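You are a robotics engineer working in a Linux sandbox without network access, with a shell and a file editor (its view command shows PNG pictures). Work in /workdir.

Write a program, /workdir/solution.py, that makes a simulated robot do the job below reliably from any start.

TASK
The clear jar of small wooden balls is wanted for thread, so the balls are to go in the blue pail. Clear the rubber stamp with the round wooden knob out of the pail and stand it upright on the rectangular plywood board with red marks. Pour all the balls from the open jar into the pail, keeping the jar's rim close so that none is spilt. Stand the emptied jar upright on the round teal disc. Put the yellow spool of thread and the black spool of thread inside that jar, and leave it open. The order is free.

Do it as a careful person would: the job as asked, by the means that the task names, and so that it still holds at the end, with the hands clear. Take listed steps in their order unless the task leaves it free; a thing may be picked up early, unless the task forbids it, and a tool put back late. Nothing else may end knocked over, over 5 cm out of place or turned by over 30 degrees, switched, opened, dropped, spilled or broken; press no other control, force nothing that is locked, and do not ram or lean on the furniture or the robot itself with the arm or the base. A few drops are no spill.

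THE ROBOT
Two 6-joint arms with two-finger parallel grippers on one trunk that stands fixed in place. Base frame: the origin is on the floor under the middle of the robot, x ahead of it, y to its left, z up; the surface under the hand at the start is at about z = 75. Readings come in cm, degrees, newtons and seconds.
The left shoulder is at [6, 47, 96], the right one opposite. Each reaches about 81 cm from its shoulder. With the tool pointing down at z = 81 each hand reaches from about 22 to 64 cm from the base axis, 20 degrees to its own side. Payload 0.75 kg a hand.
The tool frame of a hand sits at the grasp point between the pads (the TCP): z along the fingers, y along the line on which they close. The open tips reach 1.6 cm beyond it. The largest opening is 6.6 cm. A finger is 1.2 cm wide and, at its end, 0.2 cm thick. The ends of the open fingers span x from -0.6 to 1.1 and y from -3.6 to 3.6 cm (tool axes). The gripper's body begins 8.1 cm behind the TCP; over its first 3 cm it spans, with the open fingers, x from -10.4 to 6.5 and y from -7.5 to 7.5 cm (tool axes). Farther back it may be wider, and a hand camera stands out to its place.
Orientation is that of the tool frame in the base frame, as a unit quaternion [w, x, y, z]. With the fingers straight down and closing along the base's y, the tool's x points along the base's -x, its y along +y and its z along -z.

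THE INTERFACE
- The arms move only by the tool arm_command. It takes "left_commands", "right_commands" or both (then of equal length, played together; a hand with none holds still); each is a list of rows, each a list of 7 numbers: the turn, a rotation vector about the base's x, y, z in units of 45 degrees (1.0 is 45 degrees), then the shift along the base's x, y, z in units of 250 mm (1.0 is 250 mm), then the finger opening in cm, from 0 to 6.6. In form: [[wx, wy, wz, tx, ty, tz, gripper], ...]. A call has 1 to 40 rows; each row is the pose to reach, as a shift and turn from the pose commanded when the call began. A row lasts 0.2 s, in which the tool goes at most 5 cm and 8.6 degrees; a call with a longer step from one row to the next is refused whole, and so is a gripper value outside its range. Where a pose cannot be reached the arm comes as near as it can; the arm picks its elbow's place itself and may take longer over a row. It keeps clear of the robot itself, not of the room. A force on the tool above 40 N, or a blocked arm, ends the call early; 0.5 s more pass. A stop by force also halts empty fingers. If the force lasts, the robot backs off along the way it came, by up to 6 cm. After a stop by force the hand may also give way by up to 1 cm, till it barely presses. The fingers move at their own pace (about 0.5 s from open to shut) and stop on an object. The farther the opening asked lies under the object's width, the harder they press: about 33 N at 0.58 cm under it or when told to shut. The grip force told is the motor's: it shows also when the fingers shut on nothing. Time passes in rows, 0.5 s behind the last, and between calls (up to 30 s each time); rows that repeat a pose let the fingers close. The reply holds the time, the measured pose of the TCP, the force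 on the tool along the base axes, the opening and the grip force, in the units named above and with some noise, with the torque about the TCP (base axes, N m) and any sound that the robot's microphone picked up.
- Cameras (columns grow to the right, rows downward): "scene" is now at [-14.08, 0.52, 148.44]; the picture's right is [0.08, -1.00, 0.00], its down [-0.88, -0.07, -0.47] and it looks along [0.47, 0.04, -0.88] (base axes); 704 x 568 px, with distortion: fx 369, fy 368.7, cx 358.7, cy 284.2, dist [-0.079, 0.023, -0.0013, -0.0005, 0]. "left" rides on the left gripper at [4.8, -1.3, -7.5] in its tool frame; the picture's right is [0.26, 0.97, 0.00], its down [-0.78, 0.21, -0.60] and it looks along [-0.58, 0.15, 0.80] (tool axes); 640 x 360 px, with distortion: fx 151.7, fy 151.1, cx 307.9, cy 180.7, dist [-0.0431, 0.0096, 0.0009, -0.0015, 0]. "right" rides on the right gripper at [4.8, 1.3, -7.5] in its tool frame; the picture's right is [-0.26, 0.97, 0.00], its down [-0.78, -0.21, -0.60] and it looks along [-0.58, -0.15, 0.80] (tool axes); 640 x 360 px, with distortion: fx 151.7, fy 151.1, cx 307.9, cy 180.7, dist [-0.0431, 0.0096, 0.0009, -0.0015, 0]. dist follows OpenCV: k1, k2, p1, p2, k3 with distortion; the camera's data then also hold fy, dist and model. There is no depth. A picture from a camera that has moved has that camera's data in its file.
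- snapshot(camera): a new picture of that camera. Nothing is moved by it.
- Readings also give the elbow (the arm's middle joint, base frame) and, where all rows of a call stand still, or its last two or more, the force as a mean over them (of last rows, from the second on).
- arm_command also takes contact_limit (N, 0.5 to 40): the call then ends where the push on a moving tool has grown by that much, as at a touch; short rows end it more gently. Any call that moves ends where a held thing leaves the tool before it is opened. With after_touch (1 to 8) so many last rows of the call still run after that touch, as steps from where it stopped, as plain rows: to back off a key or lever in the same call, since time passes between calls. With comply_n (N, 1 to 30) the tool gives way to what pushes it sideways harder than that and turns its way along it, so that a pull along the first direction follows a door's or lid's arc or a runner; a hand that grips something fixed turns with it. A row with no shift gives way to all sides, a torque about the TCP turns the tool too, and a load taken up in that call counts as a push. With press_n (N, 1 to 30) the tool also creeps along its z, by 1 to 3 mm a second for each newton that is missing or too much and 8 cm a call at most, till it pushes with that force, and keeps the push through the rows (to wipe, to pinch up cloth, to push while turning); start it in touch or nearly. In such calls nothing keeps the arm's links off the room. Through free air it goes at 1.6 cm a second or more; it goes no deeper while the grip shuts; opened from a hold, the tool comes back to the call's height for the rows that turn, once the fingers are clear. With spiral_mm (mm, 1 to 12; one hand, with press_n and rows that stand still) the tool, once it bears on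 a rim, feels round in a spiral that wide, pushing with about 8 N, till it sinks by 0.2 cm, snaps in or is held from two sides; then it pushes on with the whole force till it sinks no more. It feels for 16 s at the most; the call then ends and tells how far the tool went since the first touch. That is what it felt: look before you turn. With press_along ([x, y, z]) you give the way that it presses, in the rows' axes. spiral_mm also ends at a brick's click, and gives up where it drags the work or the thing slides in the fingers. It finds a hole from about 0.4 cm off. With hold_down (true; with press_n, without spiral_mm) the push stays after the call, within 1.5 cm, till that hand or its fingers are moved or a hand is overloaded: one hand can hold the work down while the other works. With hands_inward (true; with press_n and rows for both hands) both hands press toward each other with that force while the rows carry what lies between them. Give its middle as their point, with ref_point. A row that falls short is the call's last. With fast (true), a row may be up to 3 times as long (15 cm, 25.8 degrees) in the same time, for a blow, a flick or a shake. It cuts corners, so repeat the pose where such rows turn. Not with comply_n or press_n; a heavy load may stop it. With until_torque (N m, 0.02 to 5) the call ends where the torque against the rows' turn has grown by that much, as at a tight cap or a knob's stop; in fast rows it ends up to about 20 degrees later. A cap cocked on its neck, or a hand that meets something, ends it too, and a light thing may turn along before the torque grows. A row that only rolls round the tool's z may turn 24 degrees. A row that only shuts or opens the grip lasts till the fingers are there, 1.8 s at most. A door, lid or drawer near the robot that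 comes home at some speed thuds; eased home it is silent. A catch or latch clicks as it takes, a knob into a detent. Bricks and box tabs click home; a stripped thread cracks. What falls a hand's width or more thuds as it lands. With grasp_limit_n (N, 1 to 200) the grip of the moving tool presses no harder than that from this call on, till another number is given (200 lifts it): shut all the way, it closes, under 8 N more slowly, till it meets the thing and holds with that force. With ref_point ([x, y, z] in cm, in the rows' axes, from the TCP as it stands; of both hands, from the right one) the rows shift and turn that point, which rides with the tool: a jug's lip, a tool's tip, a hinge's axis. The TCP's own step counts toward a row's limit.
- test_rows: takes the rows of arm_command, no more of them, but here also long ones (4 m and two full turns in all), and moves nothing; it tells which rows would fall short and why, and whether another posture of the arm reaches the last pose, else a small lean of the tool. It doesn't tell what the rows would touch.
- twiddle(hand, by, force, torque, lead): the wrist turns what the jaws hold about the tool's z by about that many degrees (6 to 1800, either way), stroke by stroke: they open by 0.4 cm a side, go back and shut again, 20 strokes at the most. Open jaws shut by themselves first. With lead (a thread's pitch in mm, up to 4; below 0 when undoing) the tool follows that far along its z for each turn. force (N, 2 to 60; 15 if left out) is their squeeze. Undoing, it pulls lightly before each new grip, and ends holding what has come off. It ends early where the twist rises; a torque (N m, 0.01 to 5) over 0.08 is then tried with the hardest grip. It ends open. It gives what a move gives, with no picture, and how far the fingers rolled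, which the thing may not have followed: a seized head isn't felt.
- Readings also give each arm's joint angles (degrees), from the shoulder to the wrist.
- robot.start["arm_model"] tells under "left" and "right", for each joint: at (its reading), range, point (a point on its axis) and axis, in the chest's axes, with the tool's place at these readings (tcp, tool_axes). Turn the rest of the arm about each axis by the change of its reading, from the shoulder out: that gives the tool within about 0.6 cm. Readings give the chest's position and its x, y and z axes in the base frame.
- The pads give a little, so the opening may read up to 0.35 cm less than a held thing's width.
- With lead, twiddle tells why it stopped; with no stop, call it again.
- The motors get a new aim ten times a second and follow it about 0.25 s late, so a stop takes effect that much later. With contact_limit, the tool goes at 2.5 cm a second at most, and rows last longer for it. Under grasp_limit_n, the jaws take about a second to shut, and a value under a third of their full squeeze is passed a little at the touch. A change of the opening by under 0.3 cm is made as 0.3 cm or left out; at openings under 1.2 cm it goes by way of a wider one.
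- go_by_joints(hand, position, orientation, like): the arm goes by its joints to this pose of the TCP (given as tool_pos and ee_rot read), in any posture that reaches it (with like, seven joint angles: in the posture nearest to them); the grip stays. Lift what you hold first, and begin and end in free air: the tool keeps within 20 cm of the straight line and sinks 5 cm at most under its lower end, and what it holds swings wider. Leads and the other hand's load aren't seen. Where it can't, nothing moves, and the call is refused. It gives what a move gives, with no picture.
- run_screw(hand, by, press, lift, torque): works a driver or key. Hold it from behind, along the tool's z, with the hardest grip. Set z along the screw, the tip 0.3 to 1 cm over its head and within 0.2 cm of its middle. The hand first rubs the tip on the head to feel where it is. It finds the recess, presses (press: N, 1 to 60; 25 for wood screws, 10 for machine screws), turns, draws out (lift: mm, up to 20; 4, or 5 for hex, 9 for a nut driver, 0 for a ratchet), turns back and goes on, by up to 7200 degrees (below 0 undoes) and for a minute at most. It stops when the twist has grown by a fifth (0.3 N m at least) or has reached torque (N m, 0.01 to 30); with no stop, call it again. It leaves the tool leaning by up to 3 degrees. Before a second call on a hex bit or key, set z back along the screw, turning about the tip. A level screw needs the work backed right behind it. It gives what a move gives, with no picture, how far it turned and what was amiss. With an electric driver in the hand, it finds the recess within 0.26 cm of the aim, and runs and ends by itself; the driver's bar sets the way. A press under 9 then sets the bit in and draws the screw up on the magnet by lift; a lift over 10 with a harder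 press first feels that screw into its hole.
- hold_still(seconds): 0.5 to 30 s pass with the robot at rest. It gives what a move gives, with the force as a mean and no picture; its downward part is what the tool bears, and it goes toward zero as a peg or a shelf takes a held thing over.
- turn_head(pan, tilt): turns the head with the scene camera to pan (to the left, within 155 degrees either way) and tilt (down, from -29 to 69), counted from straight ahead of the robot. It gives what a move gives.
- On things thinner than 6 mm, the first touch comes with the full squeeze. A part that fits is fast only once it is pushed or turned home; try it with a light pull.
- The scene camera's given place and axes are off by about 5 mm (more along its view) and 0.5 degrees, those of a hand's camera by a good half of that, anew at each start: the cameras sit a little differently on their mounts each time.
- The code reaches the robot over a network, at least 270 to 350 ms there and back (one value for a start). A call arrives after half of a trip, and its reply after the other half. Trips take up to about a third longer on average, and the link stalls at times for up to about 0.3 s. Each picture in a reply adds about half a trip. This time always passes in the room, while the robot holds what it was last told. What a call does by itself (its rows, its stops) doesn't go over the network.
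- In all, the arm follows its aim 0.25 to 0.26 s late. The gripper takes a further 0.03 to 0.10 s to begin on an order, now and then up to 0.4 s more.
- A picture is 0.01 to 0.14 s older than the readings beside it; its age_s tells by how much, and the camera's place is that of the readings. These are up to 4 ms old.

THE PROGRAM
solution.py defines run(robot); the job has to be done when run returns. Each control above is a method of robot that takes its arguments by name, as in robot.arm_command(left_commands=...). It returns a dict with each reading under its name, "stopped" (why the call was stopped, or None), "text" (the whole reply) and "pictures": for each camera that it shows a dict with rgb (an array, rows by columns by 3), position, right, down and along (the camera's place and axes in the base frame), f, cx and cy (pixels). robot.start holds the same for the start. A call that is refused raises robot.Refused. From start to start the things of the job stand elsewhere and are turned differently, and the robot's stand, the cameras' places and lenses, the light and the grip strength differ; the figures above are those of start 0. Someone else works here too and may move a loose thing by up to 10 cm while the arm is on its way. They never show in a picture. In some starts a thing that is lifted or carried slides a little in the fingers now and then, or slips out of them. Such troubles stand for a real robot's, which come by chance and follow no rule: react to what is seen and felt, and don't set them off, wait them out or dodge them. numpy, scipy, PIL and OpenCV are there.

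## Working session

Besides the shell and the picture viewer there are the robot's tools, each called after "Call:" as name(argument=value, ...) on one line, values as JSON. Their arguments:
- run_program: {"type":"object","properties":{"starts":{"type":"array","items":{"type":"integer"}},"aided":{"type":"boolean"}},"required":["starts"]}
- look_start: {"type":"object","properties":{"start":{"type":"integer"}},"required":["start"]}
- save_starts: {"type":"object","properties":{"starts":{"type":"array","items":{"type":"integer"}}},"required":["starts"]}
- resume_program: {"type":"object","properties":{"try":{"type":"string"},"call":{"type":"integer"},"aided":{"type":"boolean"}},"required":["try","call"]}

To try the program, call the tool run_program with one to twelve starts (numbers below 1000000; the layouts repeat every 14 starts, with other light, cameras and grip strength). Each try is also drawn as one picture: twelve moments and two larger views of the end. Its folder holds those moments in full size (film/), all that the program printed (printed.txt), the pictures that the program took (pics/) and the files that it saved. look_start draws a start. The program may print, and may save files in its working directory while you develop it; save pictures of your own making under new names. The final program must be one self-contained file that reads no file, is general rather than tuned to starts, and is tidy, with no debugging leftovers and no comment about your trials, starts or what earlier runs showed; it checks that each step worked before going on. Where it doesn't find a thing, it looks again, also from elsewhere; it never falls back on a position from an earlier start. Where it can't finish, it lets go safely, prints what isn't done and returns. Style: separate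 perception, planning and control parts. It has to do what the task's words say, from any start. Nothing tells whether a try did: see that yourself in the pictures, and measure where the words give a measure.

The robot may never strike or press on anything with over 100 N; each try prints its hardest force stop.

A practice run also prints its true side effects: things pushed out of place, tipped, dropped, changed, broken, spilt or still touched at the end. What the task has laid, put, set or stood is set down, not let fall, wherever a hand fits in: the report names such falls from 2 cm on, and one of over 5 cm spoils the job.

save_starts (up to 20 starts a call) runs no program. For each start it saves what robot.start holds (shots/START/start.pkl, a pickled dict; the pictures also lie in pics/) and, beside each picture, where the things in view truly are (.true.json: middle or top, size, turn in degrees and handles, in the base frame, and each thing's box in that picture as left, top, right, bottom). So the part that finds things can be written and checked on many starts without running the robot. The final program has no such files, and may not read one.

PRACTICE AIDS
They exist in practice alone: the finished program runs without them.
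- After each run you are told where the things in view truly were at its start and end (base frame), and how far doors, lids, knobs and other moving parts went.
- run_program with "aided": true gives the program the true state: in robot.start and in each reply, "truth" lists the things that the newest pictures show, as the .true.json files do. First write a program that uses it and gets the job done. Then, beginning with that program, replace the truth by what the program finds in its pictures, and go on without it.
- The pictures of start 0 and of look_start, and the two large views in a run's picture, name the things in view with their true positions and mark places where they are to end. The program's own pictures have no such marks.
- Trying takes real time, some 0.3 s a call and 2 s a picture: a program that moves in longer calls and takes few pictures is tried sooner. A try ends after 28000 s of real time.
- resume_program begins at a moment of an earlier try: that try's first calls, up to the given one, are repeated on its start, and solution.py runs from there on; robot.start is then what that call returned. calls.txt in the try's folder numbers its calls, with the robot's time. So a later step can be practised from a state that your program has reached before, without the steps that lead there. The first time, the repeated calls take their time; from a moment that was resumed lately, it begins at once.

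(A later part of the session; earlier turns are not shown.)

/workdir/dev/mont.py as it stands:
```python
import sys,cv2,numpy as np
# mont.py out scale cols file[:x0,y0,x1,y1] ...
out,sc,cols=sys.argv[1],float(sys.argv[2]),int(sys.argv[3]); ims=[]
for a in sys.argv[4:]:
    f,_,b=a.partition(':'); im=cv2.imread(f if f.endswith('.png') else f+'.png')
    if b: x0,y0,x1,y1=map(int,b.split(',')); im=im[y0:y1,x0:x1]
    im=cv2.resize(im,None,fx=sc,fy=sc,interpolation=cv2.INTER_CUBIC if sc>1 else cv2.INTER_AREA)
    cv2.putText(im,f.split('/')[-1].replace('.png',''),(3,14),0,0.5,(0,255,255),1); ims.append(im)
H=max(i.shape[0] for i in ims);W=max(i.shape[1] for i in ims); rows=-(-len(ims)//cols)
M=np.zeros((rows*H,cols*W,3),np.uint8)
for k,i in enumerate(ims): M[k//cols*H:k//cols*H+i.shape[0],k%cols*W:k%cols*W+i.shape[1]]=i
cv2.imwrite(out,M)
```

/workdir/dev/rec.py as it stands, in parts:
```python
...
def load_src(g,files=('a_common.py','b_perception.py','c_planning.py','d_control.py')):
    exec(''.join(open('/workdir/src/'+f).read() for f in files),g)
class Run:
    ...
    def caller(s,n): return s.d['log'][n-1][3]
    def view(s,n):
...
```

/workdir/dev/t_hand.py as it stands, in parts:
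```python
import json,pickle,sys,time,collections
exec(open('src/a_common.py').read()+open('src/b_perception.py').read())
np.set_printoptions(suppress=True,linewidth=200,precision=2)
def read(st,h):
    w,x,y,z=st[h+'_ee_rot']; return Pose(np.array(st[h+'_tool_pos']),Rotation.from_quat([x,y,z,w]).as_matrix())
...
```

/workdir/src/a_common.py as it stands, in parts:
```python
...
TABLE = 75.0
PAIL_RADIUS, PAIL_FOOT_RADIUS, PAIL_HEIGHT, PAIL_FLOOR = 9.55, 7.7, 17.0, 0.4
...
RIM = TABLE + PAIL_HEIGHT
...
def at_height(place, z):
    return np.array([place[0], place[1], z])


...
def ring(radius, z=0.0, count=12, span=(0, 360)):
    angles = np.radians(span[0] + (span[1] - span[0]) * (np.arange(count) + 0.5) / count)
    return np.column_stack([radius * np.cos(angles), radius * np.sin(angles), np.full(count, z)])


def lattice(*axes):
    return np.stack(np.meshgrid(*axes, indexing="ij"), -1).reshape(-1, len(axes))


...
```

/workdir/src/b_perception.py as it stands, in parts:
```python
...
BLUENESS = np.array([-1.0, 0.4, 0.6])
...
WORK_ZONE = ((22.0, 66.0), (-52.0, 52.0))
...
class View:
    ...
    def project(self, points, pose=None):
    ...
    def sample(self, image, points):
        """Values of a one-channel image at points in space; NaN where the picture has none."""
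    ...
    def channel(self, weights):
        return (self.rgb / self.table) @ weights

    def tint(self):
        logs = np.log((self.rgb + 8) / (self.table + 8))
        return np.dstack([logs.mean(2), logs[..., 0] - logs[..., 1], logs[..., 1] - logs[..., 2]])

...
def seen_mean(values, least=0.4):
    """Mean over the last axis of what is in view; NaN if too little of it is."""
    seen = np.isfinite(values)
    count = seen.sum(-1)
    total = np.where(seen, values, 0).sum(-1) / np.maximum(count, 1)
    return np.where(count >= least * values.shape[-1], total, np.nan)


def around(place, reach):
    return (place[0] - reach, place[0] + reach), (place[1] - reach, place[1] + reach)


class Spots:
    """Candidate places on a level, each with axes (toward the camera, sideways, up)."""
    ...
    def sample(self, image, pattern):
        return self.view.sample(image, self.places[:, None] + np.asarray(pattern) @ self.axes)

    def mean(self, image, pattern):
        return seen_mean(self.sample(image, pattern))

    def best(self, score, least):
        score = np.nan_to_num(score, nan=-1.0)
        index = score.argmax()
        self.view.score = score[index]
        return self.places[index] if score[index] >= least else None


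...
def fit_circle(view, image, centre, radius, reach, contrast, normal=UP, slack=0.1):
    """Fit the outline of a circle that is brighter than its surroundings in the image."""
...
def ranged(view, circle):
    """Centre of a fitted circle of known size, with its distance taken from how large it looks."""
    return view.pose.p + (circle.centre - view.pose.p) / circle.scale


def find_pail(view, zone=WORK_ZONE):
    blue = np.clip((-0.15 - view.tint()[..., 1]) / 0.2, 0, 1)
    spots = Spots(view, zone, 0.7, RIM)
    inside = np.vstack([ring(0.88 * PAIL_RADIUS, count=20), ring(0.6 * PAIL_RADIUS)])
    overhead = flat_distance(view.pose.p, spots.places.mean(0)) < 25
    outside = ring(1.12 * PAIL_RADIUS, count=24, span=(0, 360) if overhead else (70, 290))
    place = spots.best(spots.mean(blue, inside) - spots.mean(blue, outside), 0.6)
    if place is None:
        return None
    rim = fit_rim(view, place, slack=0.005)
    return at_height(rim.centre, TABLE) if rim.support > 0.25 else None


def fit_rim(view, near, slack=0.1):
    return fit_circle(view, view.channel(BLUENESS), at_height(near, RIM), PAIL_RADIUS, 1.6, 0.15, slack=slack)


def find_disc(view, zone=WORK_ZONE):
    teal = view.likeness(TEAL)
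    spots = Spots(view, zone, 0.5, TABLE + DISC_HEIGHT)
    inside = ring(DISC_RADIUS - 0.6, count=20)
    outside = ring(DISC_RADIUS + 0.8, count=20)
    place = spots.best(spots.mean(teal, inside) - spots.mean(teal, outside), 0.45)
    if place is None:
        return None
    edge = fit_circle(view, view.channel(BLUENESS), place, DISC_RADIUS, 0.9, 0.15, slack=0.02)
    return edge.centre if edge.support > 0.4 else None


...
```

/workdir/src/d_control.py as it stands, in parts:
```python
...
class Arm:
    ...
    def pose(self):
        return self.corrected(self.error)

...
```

```bash
cd /workdir && cat src/e_job.py
```

```text
# ======================================================================================
# The job
# ======================================================================================

FINDERS = {"pail": find_pail, "board": find_board, "disc": find_disc, "jar": find_full_jar,
           "yellow": lambda view, zone=WORK_ZONE: find_spool(view, "yellow", zone),
           "black": lambda view, zone=WORK_ZONE: find_spool(view, "black", zone)}
SPOOLS = ("yellow", "black")

STAMP_GRIPS = grips("stamp", DOWN, (81, 76, 70, 62), KNOB_HEIGHT, 0.9)
JAR_GRIPS = grips("jar", AHEAD, (30, 35, 40), 4.7, -0.5)
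SPOOL_PITCHES, SPOOL_OVERLAP = (90, 82, 74, 66, 58), 0.65
STAMP_OPENING, SPOOL_OPENING = 5.4, 4.8

# How deep the fingertips go into the jar's mouth; deeper, they could not open.
MOUTH_DEPTH = 0.25
ATTEMPTS = 5


class Job:
    def __init__(self, robot):
        self.robot = robot
        self.left, self.right = Arm(robot, "left"), Arm(robot, "right")
        self.things, self.survey, self.fresh = {}, None, False
        self.lifted, self.poured = set(), False
        robot.turn_head(pan=0, tilt=50)

    # Looking.

    def head_view(self):
        view = View(self.robot.snapshot(camera="scene")["pictures"]["scene"])
        view.table = table_colour(view) if self.survey is None else self.survey.table
        return view

    def look_around(self, *needed):
        """Survey the table with both hands out of the way; what is needed is sought further."""
        for arm in (self.left, self.right):
            arm.park(self.things)
        self.survey = self.head_view()
        for name, find in FINDERS.items():
            if name not in self.lifted:
                place = find(self.survey)
                if place is None and name in needed:
                    place = self.search(name)
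                if place is not None:
                    self.things[name] = place
        note("things", self.things)

    def search(self, name):
        """Look for a thing with a hand camera, from several places above the table."""
        arm = self.right if self.left.held or not self.right.held else self.left
        arm.bend_wrist(DOWN, self.things)
        for y in (-32, -14, 4, 22):
            spot = np.array([42.0, y if arm is self.right else -y, TABLE])
            arm.travel(facing(spot, bearing(arm.hand, spot), 62, 32), self.things)
            place = FINDERS[name](arm.look(self.survey))
            if place is not None:
                break
        arm.park(self.things)
        if place is None:
            raise Setback(f"the {name} is not to be seen")
        return place

    def check_unmoved(self, name):
        place = FINDERS[name](self.head_view())
        note("unmoved", place, self.things[name])
        if place is None or flat_distance(place, self.things[name]) > 1.2:
            raise Setback(f"the {name} is no longer where it was")

    # The stamp.

    def clear_stamp(self):
        self.look_around("pail", "board")
        if not self.left.held:
            self.take_stamp()
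        self.stand_stamp()

    def take_stamp(self):
        arm, pail = self.left, self.things["pail"]
        knob = pail + (PAIL_FLOOR + KNOB_HEIGHT) * UP
        arm.opening = OPEN
        arm.travel(facing(knob, bearing("left", pail), 68, 21), self.things)
        view = arm.look(self.survey)
        pail = find_pail(view, around(pail, 4))
        if pail is None:
            raise Setback("the pail is no longer where it was")
        rim = fit_rim(view, pail)
        note("rim", pail, rim, ranged(view, rim))
        if rim.support > 0.35:
            pail = at_height(arm.level(view, rim, RIM), TABLE)
        things = {**self.things, "pail": pail}
        foot = self.stamp_foot(view, pail + PAIL_FLOOR * UP, 5.5)
        grip = choose_grip("left", STAMP_GRIPS, STAMP_OPENING, (foot, things))
        heading = heading_of(plan_reach("left", grip, foot, STAMP_OPENING, things))
        note("grip", grip.pitch, heading - bearing("left", foot), foot - pail)
        arm.opening = STAMP_OPENING
        for height in (9.0, 3.2):
            arm.settle(grip.tool_pose(foot + height * UP, heading), 0.5)
            foot = self.stamp_foot(arm.look(), foot, 1.5)
        arm.settle(grip.tool_pose(foot, heading))
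        arm.look()
        arm.grasp(grip, foot, 2 * KNOB_RADIUS)
        arm.withdraw()

    @staticmethod
    def stamp_foot(view, near, reach):
        knob = find_knob(view, near + KNOB_HEIGHT * UP, reach)
        note("knob", knob, view.score)
        if knob is None:
            raise Setback("the stamp is not where it was")
        sight = knob.centre - view.pose.p
        return at_height(view.pose.p + sight * (near[2] + KNOB_HEIGHT - view.pose.p[2]) / sight[2], near[2])

    def stand_stamp(self):
        arm = self.left
        pose = plan_reach("left", arm.held, self.things["board"], OPEN, self.things)
        ahead = tool_axes(heading_of(pose), 0)[:, 2]
        arm.travel(pose.shifted(11 * UP + 3 * ahead), self.things)
        view = arm.look(self.survey)
        board = find_board(view, around(self.things["board"], 3))
        note("board", board, view.score, self.things["board"])
        if board is None:
            self.check_unmoved("board")
            board = self.things["board"]
        arm.set_down(arm.held.tool_pose(board, heading_of(pose)), OPEN)
        self.things["stamp"] = board
        arm.withdraw()
        arm.look()
        note("stamp at", board)

    # The jar.

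    def empty_jar(self):
        self.look_around("pail", "disc", "jar")
        if not self.right.held:
            self.take_jar()
        if not self.poured:
            self.pour()
        self.stand_jar()

    def take_jar(self):
        arm, foot, others = self.right, self.things["jar"], without(self.things, "jar")
        grip = choose_grip("right", JAR_GRIPS, OPEN, (foot, others), (self.things["disc"], others))
        pose = plan_reach("right", grip, foot, OPEN, others)
        heading, back = heading_of(pose), -pose.R[:, 2]
        arm.opening = OPEN
        arm.bend_wrist(AHEAD, self.things)
        arm.travel(pose.shifted(10 * back + 3 * UP), self.things)
        view = arm.look(self.survey)
        seen = find_full_jar(view, around(foot, 3))
        note("jar", seen, view.score, foot, fit_jar_sides(view, foot), view.score)
        if seen is None:
            raise Setback("the jar is no longer where it was")
        for distance in (7.0, 3.8):
            arm.settle(grip.tool_pose(foot, heading).shifted(distance * back), 0.3)
            view = arm.look()
            foot = fit_jar_sides(view, foot)
            note("jar sides", foot, view.score)
            if foot is None:
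                raise Setback("the jar is no longer where it was")
        pose = grip.tool_pose(foot, heading)
        arm.settle(pose.shifted(2.6 * back), 0.15)
        arm.settle(pose)
        arm.look()
        arm.grasp(grip, foot, 2 * JAR_RADIUS)
        self.lifted.add("jar")
        del self.things["jar"]
        arm.withdraw()

    def pour(self):
        arm = self.right
        poses = plan_pour("right", arm.held, self.things["pail"])
        arm.travel(poses[0], self.things)
        arm.move(*poses[1:3])
        view = arm.look()
        view.hide(arm.pose.to_world(arm.held.outline()))
        pail = find_pail(view, around(self.things["pail"], 4))
        note("pail", pail, view.score, self.things["pail"])
        if pail is None or flat_distance(pail, self.things["pail"]) > 2.5:
            arm.move(*poses[1::-1])
            raise Setback("the pail is no longer where it was")
        poses = [pose.shifted(pail - self.things["pail"]) for pose in poses]
        arm.move(*poses[2:5])
        for _ in range(3):
            arm.move(*poses[5:], pace=0.5)
            arm.move(*[poses[-1].blend(poses[-2], share) for share in (0.5, 0.0) * 3])
            arm.look()
            arm.move(poses[-2], poses[-3])
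            left = ball_area(arm.look(), arm.pose.carry(arm.held.load()))
            note("balls", left)
            self.poured = left < 0.12
            if self.poured:
                break
        arm.move(*poses[-4::-1])

    def stand_jar(self):
        arm = self.right
        pose = plan_reach("right", arm.held, self.things["disc"], OPEN, self.things)
        arm.travel(pose.shifted(6 * UP), self.things)
        arm.look(self.survey)
        self.check_unmoved("disc")
        arm.set_down(pose, OPEN)
        self.things["jar"] = self.things["disc"]
        arm.withdraw()
        arm.look()

    # The spools.

    def stow(self, name):
        self.look_around(name)
        self.right.bend_wrist(DOWN, self.things)
        if not self.right.held:
            self.take_spool(name)
        self.put_in_jar()

    def take_spool(self, name):
        arm, foot, others = self.right, self.things[name], without(self.things, name)
        candidates = grips(name, DOWN, SPOOL_PITCHES, SPOOL_HEIGHT, TIP - SPOOL_OVERLAP)
        grip = choose_grip("right", candidates, SPOOL_OPENING, (foot, others),
                           (self.things["jar"] + 4 * UP, without(others, "jar")))
        pose = plan_reach("right", grip, foot, SPOOL_OPENING, others)
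        arm.opening = SPOOL_OPENING
        arm.travel(pose.shifted(8 * UP), self.things)
        foot = self.spool_foot(arm.look(self.survey), foot, 2.5)
        arm.settle(grip.tool_pose(foot + 2.3 * UP, heading_of(pose)), 0.4)
        foot = self.spool_foot(arm.look(), foot, 1.0)
        arm.settle(grip.tool_pose(foot, heading_of(pose)), 0.12)
        arm.grasp(grip, foot, 2 * SPOOL_RADIUS)
        self.lifted.add(name)
        del self.things[name]
        arm.withdraw()

    def spool_foot(self, view, near, reach):
        flange = find_flange(view, near + SPOOL_HEIGHT * UP, reach)
        note("flange", flange, view.score)
        if flange is None:
            raise Setback("the spool is no longer where it was")
        return self.right.level(view, flange, near[2] + SPOOL_HEIGHT) - SPOOL_HEIGHT * UP

    def look_into_jar(self, heading):
        """Find the jar with the hand camera straight above it."""
        arm, jar = self.right, self.things["jar"]
        for reach in (3.0, 1.5):
            axes = tool_axes(heading, 88)
            arm.travel(Pose(jar + 23 * UP - axes @ arm.mount.p, axes), self.things)
            view = arm.look(self.survey)
            seen = find_open_jar(view, jar, reach)
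            note("mouth", seen, view.score, getattr(view, "edge", None), jar)
            if seen is None:
                raise Setback("the jar is no longer where it was")
            jar = seen
            if flat_distance(jar, view.pose.p) < 1.5:
                break
        self.things["jar"] = jar
        return view

    def put_in_jar(self):
        arm = self.right
        others = without(self.things, "jar")
        heading = heading_of(plan_reach("right", arm.held, self.things["jar"] + 4 * UP, 3.5, others))
        view = self.look_into_jar(heading)
        top = arm.pose.carry(arm.held.load()).to_world(SPOOL_HEIGHT * UP)
        flange = fit_flange(view, top)
        note("in hand", flange, arm.pose.to_local(top), arm.pose.to_local(ranged(view, flange)))
        jar = self.things["jar"]
        pose = arm.held.tool_pose(jar, heading)
        tips = pose.to_world([PAD_X, 0, TIP])[2]
        pose = pose.shifted((jar[2] + JAR_HEIGHT - MOUTH_DEPTH - tips) * UP)
        arm.settle(pose.shifted(6.5 * UP), 0.5)
        arm.settle(pose.shifted(4.6 * UP), 0.2)
        arm.look()
        stalled = arm.sink(pose, 1.2)
        note("stalled", stalled, arm.pose.p - pose.p)
        arm.look()
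        arm.release(arm.width + 0.5)
        arm.look()
        arm.withdraw()
        arm.opening = OPEN
        self.look_into_jar(heading)

    # Carrying on after a setback.

    def attempt(self, task, *arguments):
        for _ in range(ATTEMPTS):
            try:
                task(*arguments)
                return True
            except (Setback, self.robot.Refused) as setback:
                print(f"Setback: {setback}.")
                self.retreat()
        return False

    def retreat(self):
        for arm in (self.left, self.right):
            if arm.pose.p[2] < RIM + 8:
                try:
                    arm.withdraw()
                except Setback as setback:
                    print(f"Setback: {setback}.")


def run(robot):
    job = Job(robot)
    if job.attempt(job.clear_stamp) and job.attempt(job.empty_jar):
        for name in SPOOLS:
            job.attempt(job.stow, name)
    job.look_around()
```

```bash
cd /workdir && ls runs/007_start2 && sed -n 50,100p runs/007_start2/printed.txt | cut -c1-200 && cd dev && python3 -c "
from rec import *
load_src(globals())
r=Run('/workdir/runs/007_start2',globals())
for n,f in r.files.items(): print(n,r.caller(n),f)
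"
```

```text
calls.txt
film
film.png
log.pkl
pics
printed.txt
solution.py
   . located [ 1.59 -2.57 -1.29] [ 0.22 -0.63  0.8 ] matches 48 
   . jar None [ 48.4 -32.8  75. ]
   . jar sides [ 49.44 -33.32  75.  ] 0.008376881
#42 t62 take_jar/settle r 4 rows d[-0.19  0.73 -6.75] g6.6 -> [ 41.87 -34.22  82.57] F[-9. -5.  5.] w6.6
#43 t63 take_jar/settle r 1 rows d[0.46 0.09 0.04] g6.6 -> [ 42.32 -34.08  82.45] F[-9. -5.  6.] w6.6
#44 take_jar/look snapshot right
   . jar sides [ 49.32 -33.34  75.  ] 0.03615889
#45 t65 take_jar/settle r 3 rows d[ 3.18  0.15 -1.55] g6.6 -> [ 45.51 -33.83  80.85] F[-10.  -2.   7.] w6.6
#46 take_jar/look snapshot right
   . jar sides [ 49.27 -33.3   75.  ] 0.037466086
#47 t67 take_jar/settle r 2 rows d[ 1.54  0.49 -0.96] g6.6 -> [ 47.11 -33.44  79.98] F[-8. -5.  7.] w6.6
#48 take_jar/look snapshot right
   . jar sides [ 48.97 -33.32  75.  ] 0.031482372
#49 t68 take_jar/settle r 2 rows d[ 2.02  0.81 -1.3 ] g6.6 -> [ 49.06 -32.67  78.64] F[-9. -5.  6.] w6.6
#50 take_jar/look snapshot right
#51 t71 take_jar/grasp/set_opening r 2 rows d[0. 0. 0.] g0.0 -> [ 49.13 -32.52  78.6 ] F[-9. -4.  4.] w5.42
#52 t72 take_jar r 2 rows d[0.  0.  3.5] g0.0 -> [ 49.1  -32.54  80.8 ] F[  9.   3. -13.] w5.42
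#53 take_jar/look snapshot right
#54 t78 pour/travel r 20 rows d[-10.92  42.8   19.41] g0.0 -> [ 38.71  10.04 100.63] F[ -6. -17.  -0.] w5.42
#55 pour/look snapshot right
   . located [ 1.59 -2.57 -1.29] [ 0.22 -0.63  0.8 ] matches None FAILED
#56 pour/check_unmoved/head_view snapshot scene
#57 t82 pour r 15 rows d[-4.76  1.71 -4.  ] g0.0 -> [33.59 11.78 96.61] F[ -6. -16.  -0.] w5.42
#58 t85 pour r 9 rows d[ 0.86 -0.29 -1.  ] g0.0 -> [34.5  11.45 95.79] F[ -6. -16.   1.] w5.42
#59 pour/look snapshot right
#60 pour/head_view snapshot scene
#61 t89 pour r 9 rows d[ 1.14 -0.56 -0.77] g0.0 -> [35.68 11.14 95.45] F[-1.  5.  4.] w5.42
#62 pour/look snapshot right
#63 pour/head_view snapshot scene
#64 t92 pour r 9 rows d[ 0.42 -1.35 -0.72] g0.0 -> [36.08  9.87 93.26] F[ 4. 13. -2.] w5.42
#65 pour/look snapshot right
#66 pour/head_view snapshot scene
#67 t95 pour r 7 rows d[-0.36 -0.93  2.51] g0.0 -> [35.92  8.92 94.81] F[ 7. 18. -6.] w5.42
#68 pour/look snapshot right
#69 pour/head_view snapshot scene
#70 t98 pour r 6 rows d[-0.89 -0.49  2.21] g0.0 -> [35.12  8.56 97.76] F[ 5. 14. -3.] w5.42
#71 pour/look snapshot right
#72 pour/head_view snapshot scene
#73 t104 pour r 22 rows d[-1.09  3.22 -1.4 ] g0.0 -> [34.08 11.62 97.59] F[2. 6. 3.] w5.42
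#74 t108 pour r 16 rows d[ 4.06 -1.36  2.64] g0.0 -> [37.88 10.52 99.29] F[ 5. 13. -0.] w5.42
#75 pour/look snapshot right
#76 t112 stand_jar/travel r 12 rows d[ -3.34 -20.07 -14.15] g0.0 -> [34.57 -9.87 87.14] F[0. 2. 6.] w5.42
#77 stand_jar/look snapshot right
   . located [ 1.59 -2.57 -1.29] [ 0.22 -0.63  0.8 ] matches 9 FAILED
#78 stand_jar/check_unmoved/head_view snapshot scene
#79 t115 stand_jar/lower_onto/settle r 4 rows d[ 0.    0.29 -5.44] g0.0 -> [34.39 -9.99 81.28] F[-4. -8.  7.] w5.42
#80 t116 stand_jar/lower_onto/settle r 1 rows d[0.13 0.38 0.32] g0.0 -> [34.39 -9.58 81.52] F[-7. -6.  7.] w5.42
#81 t117 stand_jar/lower_onto/settle r 1 rows d[ 0.13 -0.03 -1.42] g0.0 -> [34.5  -9.55 80.16] F[-6. -6.  7.] w5.42
#82 t118 stand_jar/lower_onto r 1 rows d[ 0.02 -0.06 -0.3 ] g0.0 -> [34.66 -9.58 79.87] F[-3. -6.  8.] w5.42
#83 t119 stand_jar/lower_onto r 1 rows d[-0.14 -0.03 -0.3 ] g0.0 -> [34.53 -9.52 79.63] F[-5. -4.  6.] w5.42
#84 t120 stand_jar/lower_onto r 1 rows d[-0.01 -0.09 -0.3 ] g0.0 -> [34.55 -9.6  79.44] F[-4. -7.  5.] w5.42
4 look_around/head_view /workdir/runs/007_start2/pics/005_scene.png
6 take_stamp/look /workdir/runs/007_start2/pics/008_left.png
9 take_stamp/look /workdir/runs/007_start2/pics/011_left.png
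12 take_stamp/look /workdir/runs/007_start2/pics/015_left.png
14 take_stamp/look /workdir/runs/007_start2/pics/017_left.png
17 take_stamp/look /workdir/runs/007_start2/pics/021_left.png
19 stand_stamp/look /workdir/runs/007_start2/pics/023_left.png
20 stand_stamp/check_unmoved/head_view /workdir/runs/007_start2/pics/025_scene.png
31 stand_stamp/look /workdir/runs/007_start2/pics/038_left.png
34 stand_stamp/look /workdir/runs/007_start2/pics/041_left.png
36 stand_stamp/look /workdir/runs/007_start2/pics/044_left.png
38 look_around/head_view /workdir/runs/007_start2/pics/046_scene.png
41 take_jar/look /workdir/runs/007_start2/pics/050_right.png
44 take_jar/look /workdir/runs/007_start2/pics/053_right.png
46 take_jar/look /workdir/runs/007_start2/pics/056_right.png
48 take_jar/look /workdir/runs/007_start2/pics/058_right.png
50 take_jar/look /workdir/runs/007_start2/pics/060_right.png
53 take_jar/look /workdir/runs/007_start2/pics/064_right.png
55 pour/look /workdir/runs/007_start2/pics/067_right.png
56 pour/check_unmoved/head_view /workdir/runs/007_start2/pics/068_scene.png
59 pour/look /workdir/runs/007_start2/pics/072_right.png
60 pour/head_view /workdir/runs/007_start2/pics/073_scene.png
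62 pour/look /workdir/runs/007_start2/pics/075_right.png
63 pour/head_view /workdir/runs/007_start2/pics/076_scene.png
65 pour/look /workdir/runs/007_start2/pics/078_right.png
66 pour/head_view /workdir/runs/007_start2/pics/079_scene.png
68 pour/look /workdir/runs/007_start2/pics/081_right.png
69 pour/head_view /workdir/runs/007_start2/pics/082_scene.png
71 pour/look /workdir/runs/007_start2/pics/084_right.png
72 pour/head_view /workdir/runs/007_start2/pics/085_scene.png
75 pour/look /workdir/runs/007_start2/pics/089_right.png
77 stand_jar/look /workdir/runs/007_start2/pics/092_right.png
78 stand_jar/check_unmoved/head_view /workdir/runs/007_start2/pics/093_scene.png
89 stand_jar/look /workdir/runs/007_start2/pics/105_right.png
92 stand_jar/look /workdir/runs/007_start2/pics/109_right.png
94 look_around/head_view /workdir/runs/007_start2/pics/111_scene.png
97 take_spool/look /workdir/runs/007_start2/pics/115_right.png
103 take_spool/look /workdir/runs/007_start2/pics/121_right.png
106 take_spool/look /workdir/runs/007_start2/pics/125_right.png
109 take_spool/look /workdir/runs/007_start2/pics/128_right.png
111 stow_spool/look /workdir/runs/007_start2/pics/130_right.png
114 stow_spool/look /workdir/runs/007_start2/pics/134_right.png
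119 stow_spool/look /workdir/runs/007_start2/pics/140_right.png
122 stow_spool/look /workdir/runs/007_start2/pics/143_right.png
128 stow_spool/look /workdir/runs/007_start2/pics/149_right.png
130 stow_spool/look /workdir/runs/007_start2/pics/152_right.png
134 stow_spool/look /workdir/runs/007_start2/pics/156_right.png
136 take_spool/look /workdir/runs/007_start2/pics/158_right.png
```

```bash
cd /workdir && P=runs/007_start2/pics && python3 dev/mont.py /tmp/m.png 0.8 2 $P/067_right.png $P/072_right.png $P/075_right.png $P/078_right.png $P/081_right.png $P/084_right.png $P/089_right.png $P/092_right.png && python3 dev/mont.py /tmp/m2.png 0.75 2 $P/046_scene.png $P/068_scene.png $P/073_scene.png $P/093_scene.png
```

```text
(no output)
```

View /tmp/m.png

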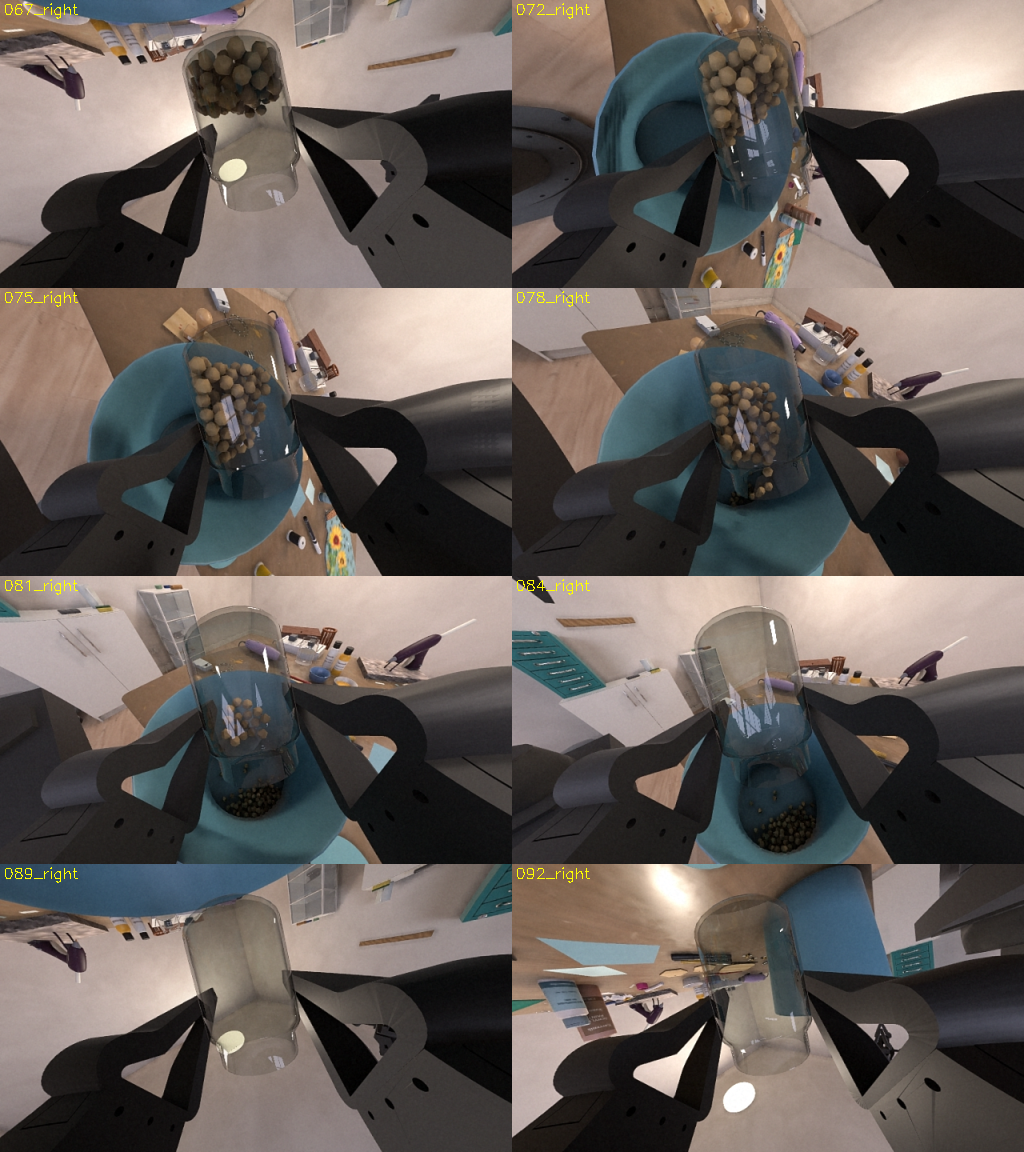

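View /tmp/m2.png

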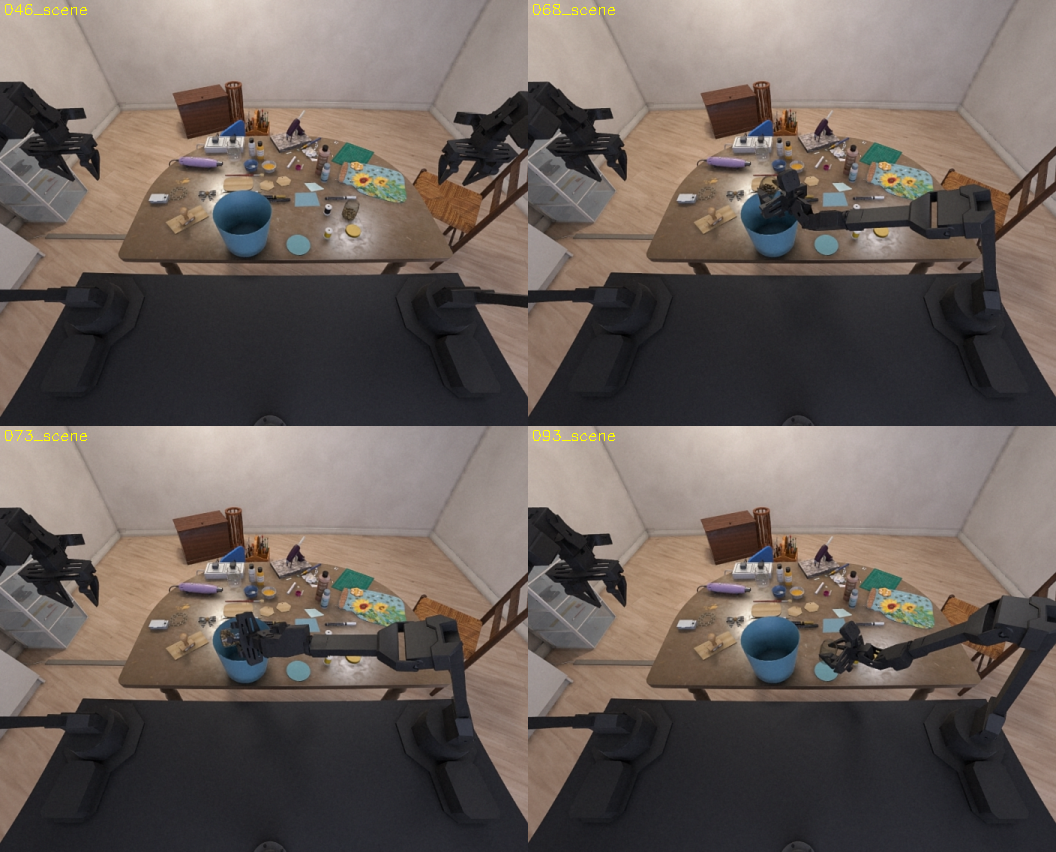

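```bash
cd /workdir/dev && cat > /tmp/t1.py <<'E'
import sys; sys.path.insert(0,'/workdir/dev')
from rec import *
load_src(globals())
import cv2
r=Run('/workdir/runs/007_start2',globals())
print([l for l in open('/workdir/runs/007_start2/printed.txt') if 'things' in l][:3])
ims=[]
for n in (59,62,65):
    v=r.view(n)
    pail=np.array([36.9,8.7,75])
    blue = np.clip((-0.15 - v.tint()[..., 1]) / 0.2, 0, 1)
    spots = Spots(v, around(pail,5), 0.4, RIM)
    inside = np.vstack([ring(0.9 * PAIL_RADIUS, count=40)])
    outside = ring(1.1 * PAIL_RADIUS, count=40)
    a,b=spots.sample(blue,inside),spots.sample(blue,outside)
    sc=seen_mean(a-b,0.2)
    p=spots.best(sc,0.1)
    print(n,p,v.score,np.isfinite(a-b).mean(), v.pose.p)
    rim=fit_rim(v,p); print('  ',rim, ranged(v,rim))
    im=v.rgb.astype(np.uint8)[...,::-1].copy()
    im[v.hidden>0]//=2
    for c,col in ((pail,(0,0,255)),(p,(0,255,0))):
        for q in v.project(at_height(c,RIM)+ring(PAIL_RADIUS,count=90)):
            if abs(q).max()<2000: cv2.circle(im,(int(q[0]),int(q[1])),1,col,-1)
    for q in v.project(rim.centre+ring(PAIL_RADIUS*rim.scale,count=90)):
        if abs(q).max()<2000: cv2.circle(im,(int(q[0]),int(q[1])),1,(0,255,255),-1)
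    ims.append(im)
    ims.append(cv2.cvtColor((blue*255).astype(np.uint8),cv2.COLOR_GRAY2BGR))
cv2.imwrite('/tmp/m.png',np.vstack([np.hstack(ims[i:i+2]) for i in (0,2,4)]))
E
python3 /tmp/t1.py
```

```text
[]
59 [40.3  8.1 92. ] 0.425037682056427 0.67512 [ 28.09706619  10.48884772 101.75810377]
   Circle(centre=array([39.98284864,  7.38614996, 92.        ]), scale=np.float64(0.8888826405412152), support=np.float64(0.06944444444444445)) [41.46866544  6.9982882  90.78015986]
62 [38.7 12.5 92. ] 0.5660478728158134 0.58344 [ 30.5368914    9.79016385 102.73098712]
   Circle(centre=array([38.94605921,  9.45870537, 92.        ]), scale=np.float64(1.231880462742764), support=np.float64(0.3333333333333333)) [37.36317696  9.52109677 94.01992509]
65 [37.9 12.1 92. ] 0.682559086726262 0.41604 [ 32.05238147   7.20448363 101.06195757]
   Circle(centre=array([38.07270586,  9.97015277, 92.        ]), scale=np.float64(1.150500946245739), support=np.float64(0.3333333333333333)) [37.28516673  9.60836617 93.18542553]
```

View /tmp/m.png

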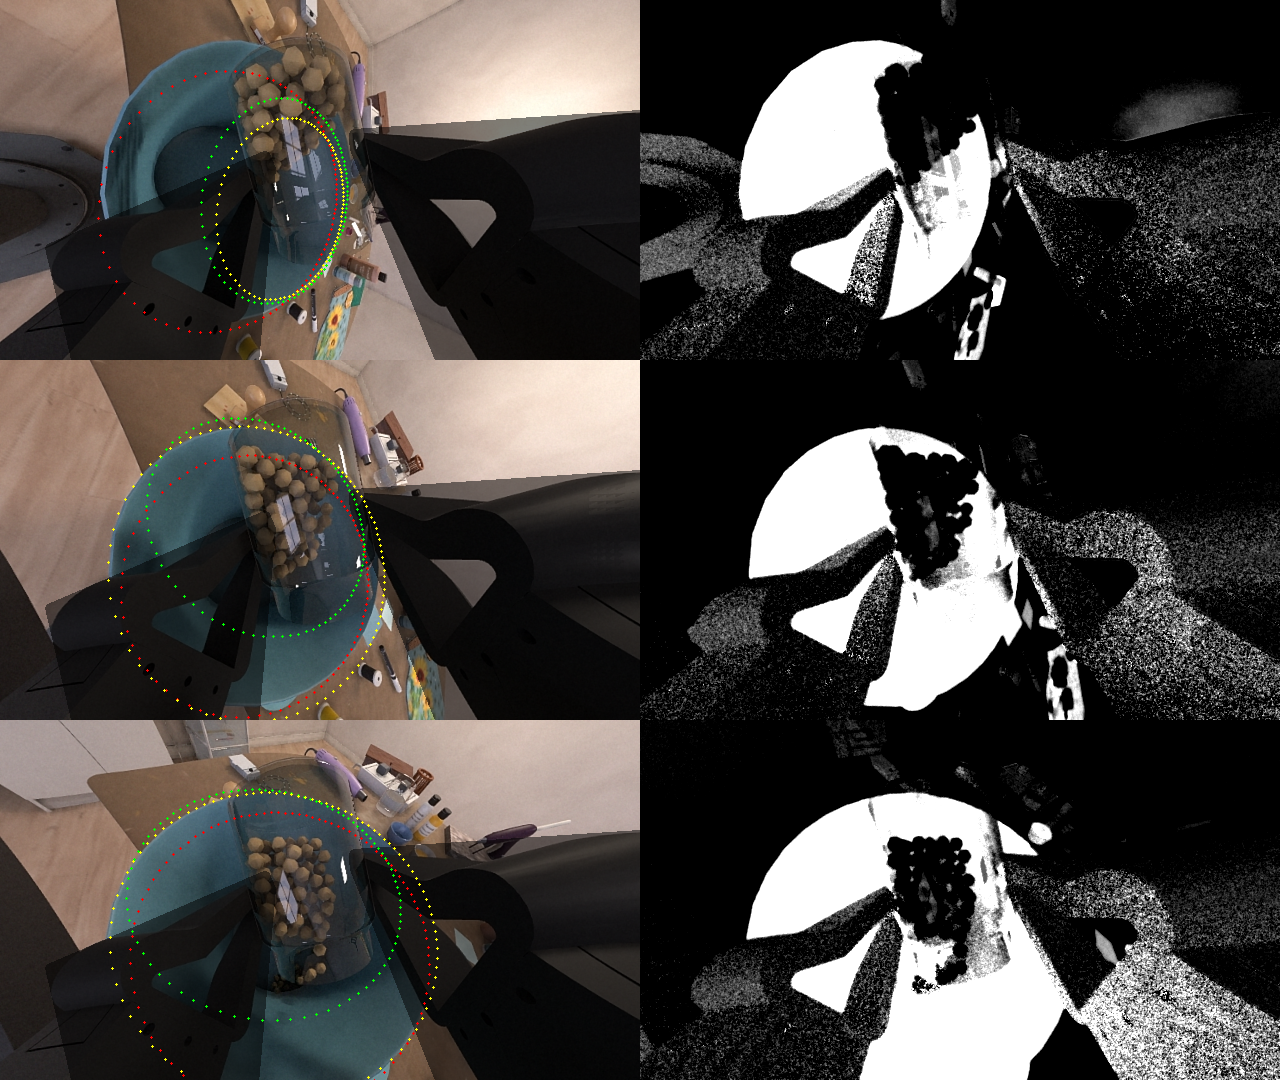

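```bash
cd /workdir && python3 - <<'E'
import re
s=open('src/b_perception.py').read()
old=s[s.index("def find_pail(view"):s.index("def find_disc(view")]
new='''def pail_blue(view):
    return np.clip((-0.15 - view.tint()[..., 1]) / 0.2, 0, 1)


def find_pail(view, zone=WORK_ZONE):
    blue = pail_blue(view)
    spots = Spots(view, zone, 0.7, RIM)
    inside = np.vstack([ring(0.88 * PAIL_RADIUS, count=20), ring(0.6 * PAIL_RADIUS)])
    outside = ring(1.12 * PAIL_RADIUS, count=24, span=(70, 290))
    place = spots.best(spots.mean(blue, inside) - spots.mean(blue, outside), 0.6)
    if place is None:
        return None
    rim = fit_circle(view, view.channel(BLUENESS), place, PAIL_RADIUS, 1.6, 0.15, slack=0.005)
    return at_height(rim.centre, TABLE) if rim.support > 0.25 else None


def find_rim(view, near, reach):
    """The pail's rim from close above, where its size tells how high the camera really is."""
    blue = pail_blue(view)
    centres = at_height(near, RIM) + lattice(*[np.arange(-reach, reach, 0.4)] * 2, np.arange(-3, 3.1, 0.4))
    inside, outside = (view.sample(blue, centres[:, None] + ring(PAIL_RADIUS + k, count=36))
                       for k in (-0.4, 0.4))
    score = np.nan_to_num(inside - outside).mean(1)
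    view.score = score.max()
    if score.max() < 0.2:
        return None
    return fit_circle(view, blue, centres[score.argmax()], PAIL_RADIUS, 0.6, 0.3)


'''
s=s.replace(old,new)
open('src/b_perception.py','w').write(s)
E
cat > /tmp/t1.py <<'E'
import sys,time; sys.path.insert(0,'/workdir/dev')
from rec import *
load_src(globals())
import cv2
r=Run('/workdir/runs/007_start2',globals())
ims=[]
for n in (6,59,62,65,68,71):
    v=r.view(n)
    pail=np.array([36.9,8.7,75])
    t=time.time();rim=find_rim(v,pail,4); print(n,v.score,rim, ranged(v,rim) if rim else None,time.time()-t)
    for d in ((6,0,0),(0,6,0),(-6,0,0),(0,-6,0),(0,10,0),(0,-10,0)):
        q=find_rim(v,pail+d,4); print('     ',d,round(v.score,2), None if q is None else (ranged(v,q)-pail-d).round(1), None if q is None else q.support)
    im=v.rgb.astype(np.uint8)[...,::-1].copy()
    im[v.hidden>0]//=2
    if rim:
      for q in v.project(rim.centre+ring(PAIL_RADIUS*rim.scale,count=90)):
        if abs(q).max()<2000: cv2.circle(im,(int(q[0]),int(q[1])),1,(0,255,255),-1)
    ims.append(im)
cv2.imwrite('/tmp/m.png',np.vstack([np.hstack(ims[i:i+2]) for i in (0,2,4)]))
E
python3 /tmp/t1.py; grep -n "rim\|pail" runs/007_start2/printed.txt | head
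```

```text
6 0.519741 Circle(centre=array([36.45025417,  9.26399028, 92.6       ]), scale=np.float64(1.0021165113526773), support=np.float64(0.4722222222222222)) [36.43870822  9.27257191 92.6244355 ] 0.07956242561340332
      (6, 0, 0) 0.28 [-6.4  0.6 17.6] 0.3333333333333333
      (0, 6, 0) 0.22 [ 0.7 -5.1 16.6] 0.2361111111111111
      (-6, 0, 0) 0.26 [ 5.5  0.6 17.6] 0.4722222222222222
      (0, -6, 0) 0.19 None None
      (0, 10, 0) 0.08 None None
      (0, -10, 0) 0.16 None None
59 0.48724684 Circle(centre=array([37.87286302, 10.55163035, 93.4       ]), scale=np.float64(1.0207855366715697), support=np.float64(0.20833333333333334)) [37.67380536 10.55035195 93.57019018] 0.05096578598022461
      (6, 0, 0) 0.28 [-4.9  1.9 18.4] 0.2222222222222222
      (0, 6, 0) 0.46 [ 0.8 -4.2 18.6] 0.20833333333333334
      (-6, 0, 0) 0.21 [ 5.9  2.1 18.9] 0.2916666666666667
      (0, -6, 0) 0.16 None None
      (0, 10, 0) 0.17 None None
      (0, -10, 0) 0.09 None None
62 0.5064426 Circle(centre=array([37.55728493, 10.14336404, 93.4       ]), scale=np.float64(1.0041164703758299), support=np.float64(0.2222222222222222)) [37.52850416 10.14191606 93.43825326] 0.04657483100891113
      (6, 0, 0) 0.23 [-5.3  1.4 18.5] 0.25
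      (0, 6, 0) 0.3 [ 0.5 -4.5 18.3] 0.2361111111111111
      (-6, 0, 0) 0.16 None None
      (0, -6, 0) 0.22 [ 2.6  2.7 13.4] 0.1111111111111111
      (0, 10, 0) 0.18 None None
      (0, -10, 0) 0.15 None None
65 0.45801803 Circle(centre=array([37.35169909,  9.65989815, 93.        ]), scale=np.float64(1.018818675434182), support=np.float64(0.2916666666666667)) [37.253815    9.614544   93.14891302] 0.05033373832702637
      (6, 0, 0) 0.3 [-5.5  1.1 18.1] 0.3333333333333333
      (0, 6, 0) 0.39 [ 0.4 -5.1 18.1] 0.3194444444444444
      (-6, 0, 0) 0.19 None None
      (0, -6, 0) 0.13 None None
      (0, 10, 0) 0.25 [ 1.4 -3.9 14.6] 0.1527777777777778
      (0, -10, 0) 0.08 None None
68 0.3384099 Circle(centre=array([37.41908856,  9.40746775, 92.2       ]), scale=np.float64(1.0353999995680796), support=np.float64(0.2638888888888889)) [37.2243207   9.2413585  92.52911687] 0.04981374740600586
      (6, 0, 0) 0.28 [-3.5  3.  15.8] 0.2638888888888889
      (0, 6, 0) 0.31 [ 0.3 -5.5 17.6] 0.2638888888888889
      (-6, 0, 0) 0.18 None None
      (0, -6, 0) 0.2 [ 0.2  6.4 17.6] 0.2777777777777778
      (0, 10, 0) 0.19 None None
      (0, -10, 0) 0.09 None None
71 0.2065769 Circle(centre=array([40.16822549, 11.39531169, 90.2       ]), scale=np.float64(1.0032634829517821), support=np.float64(0.1527777777777778)) [40.13610065 11.36783596 90.24240882] 0.04624438285827637
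      (6, 0, 0) 0.21 [-2.8  2.7 15.2] 0.1527777777777778
      (0, 6, 0) 0.21 [ 3.2 -3.3 15.2] 0.1527777777777778
      (-6, 0, 0) 0.12 None None
      (0, -6, 0) 0.12 None None
      (0, 10, 0) 0.07 None None
      (0, -10, 0) 0.07 None None
8:   . pail None [36.91  8.72 75.  ]
```

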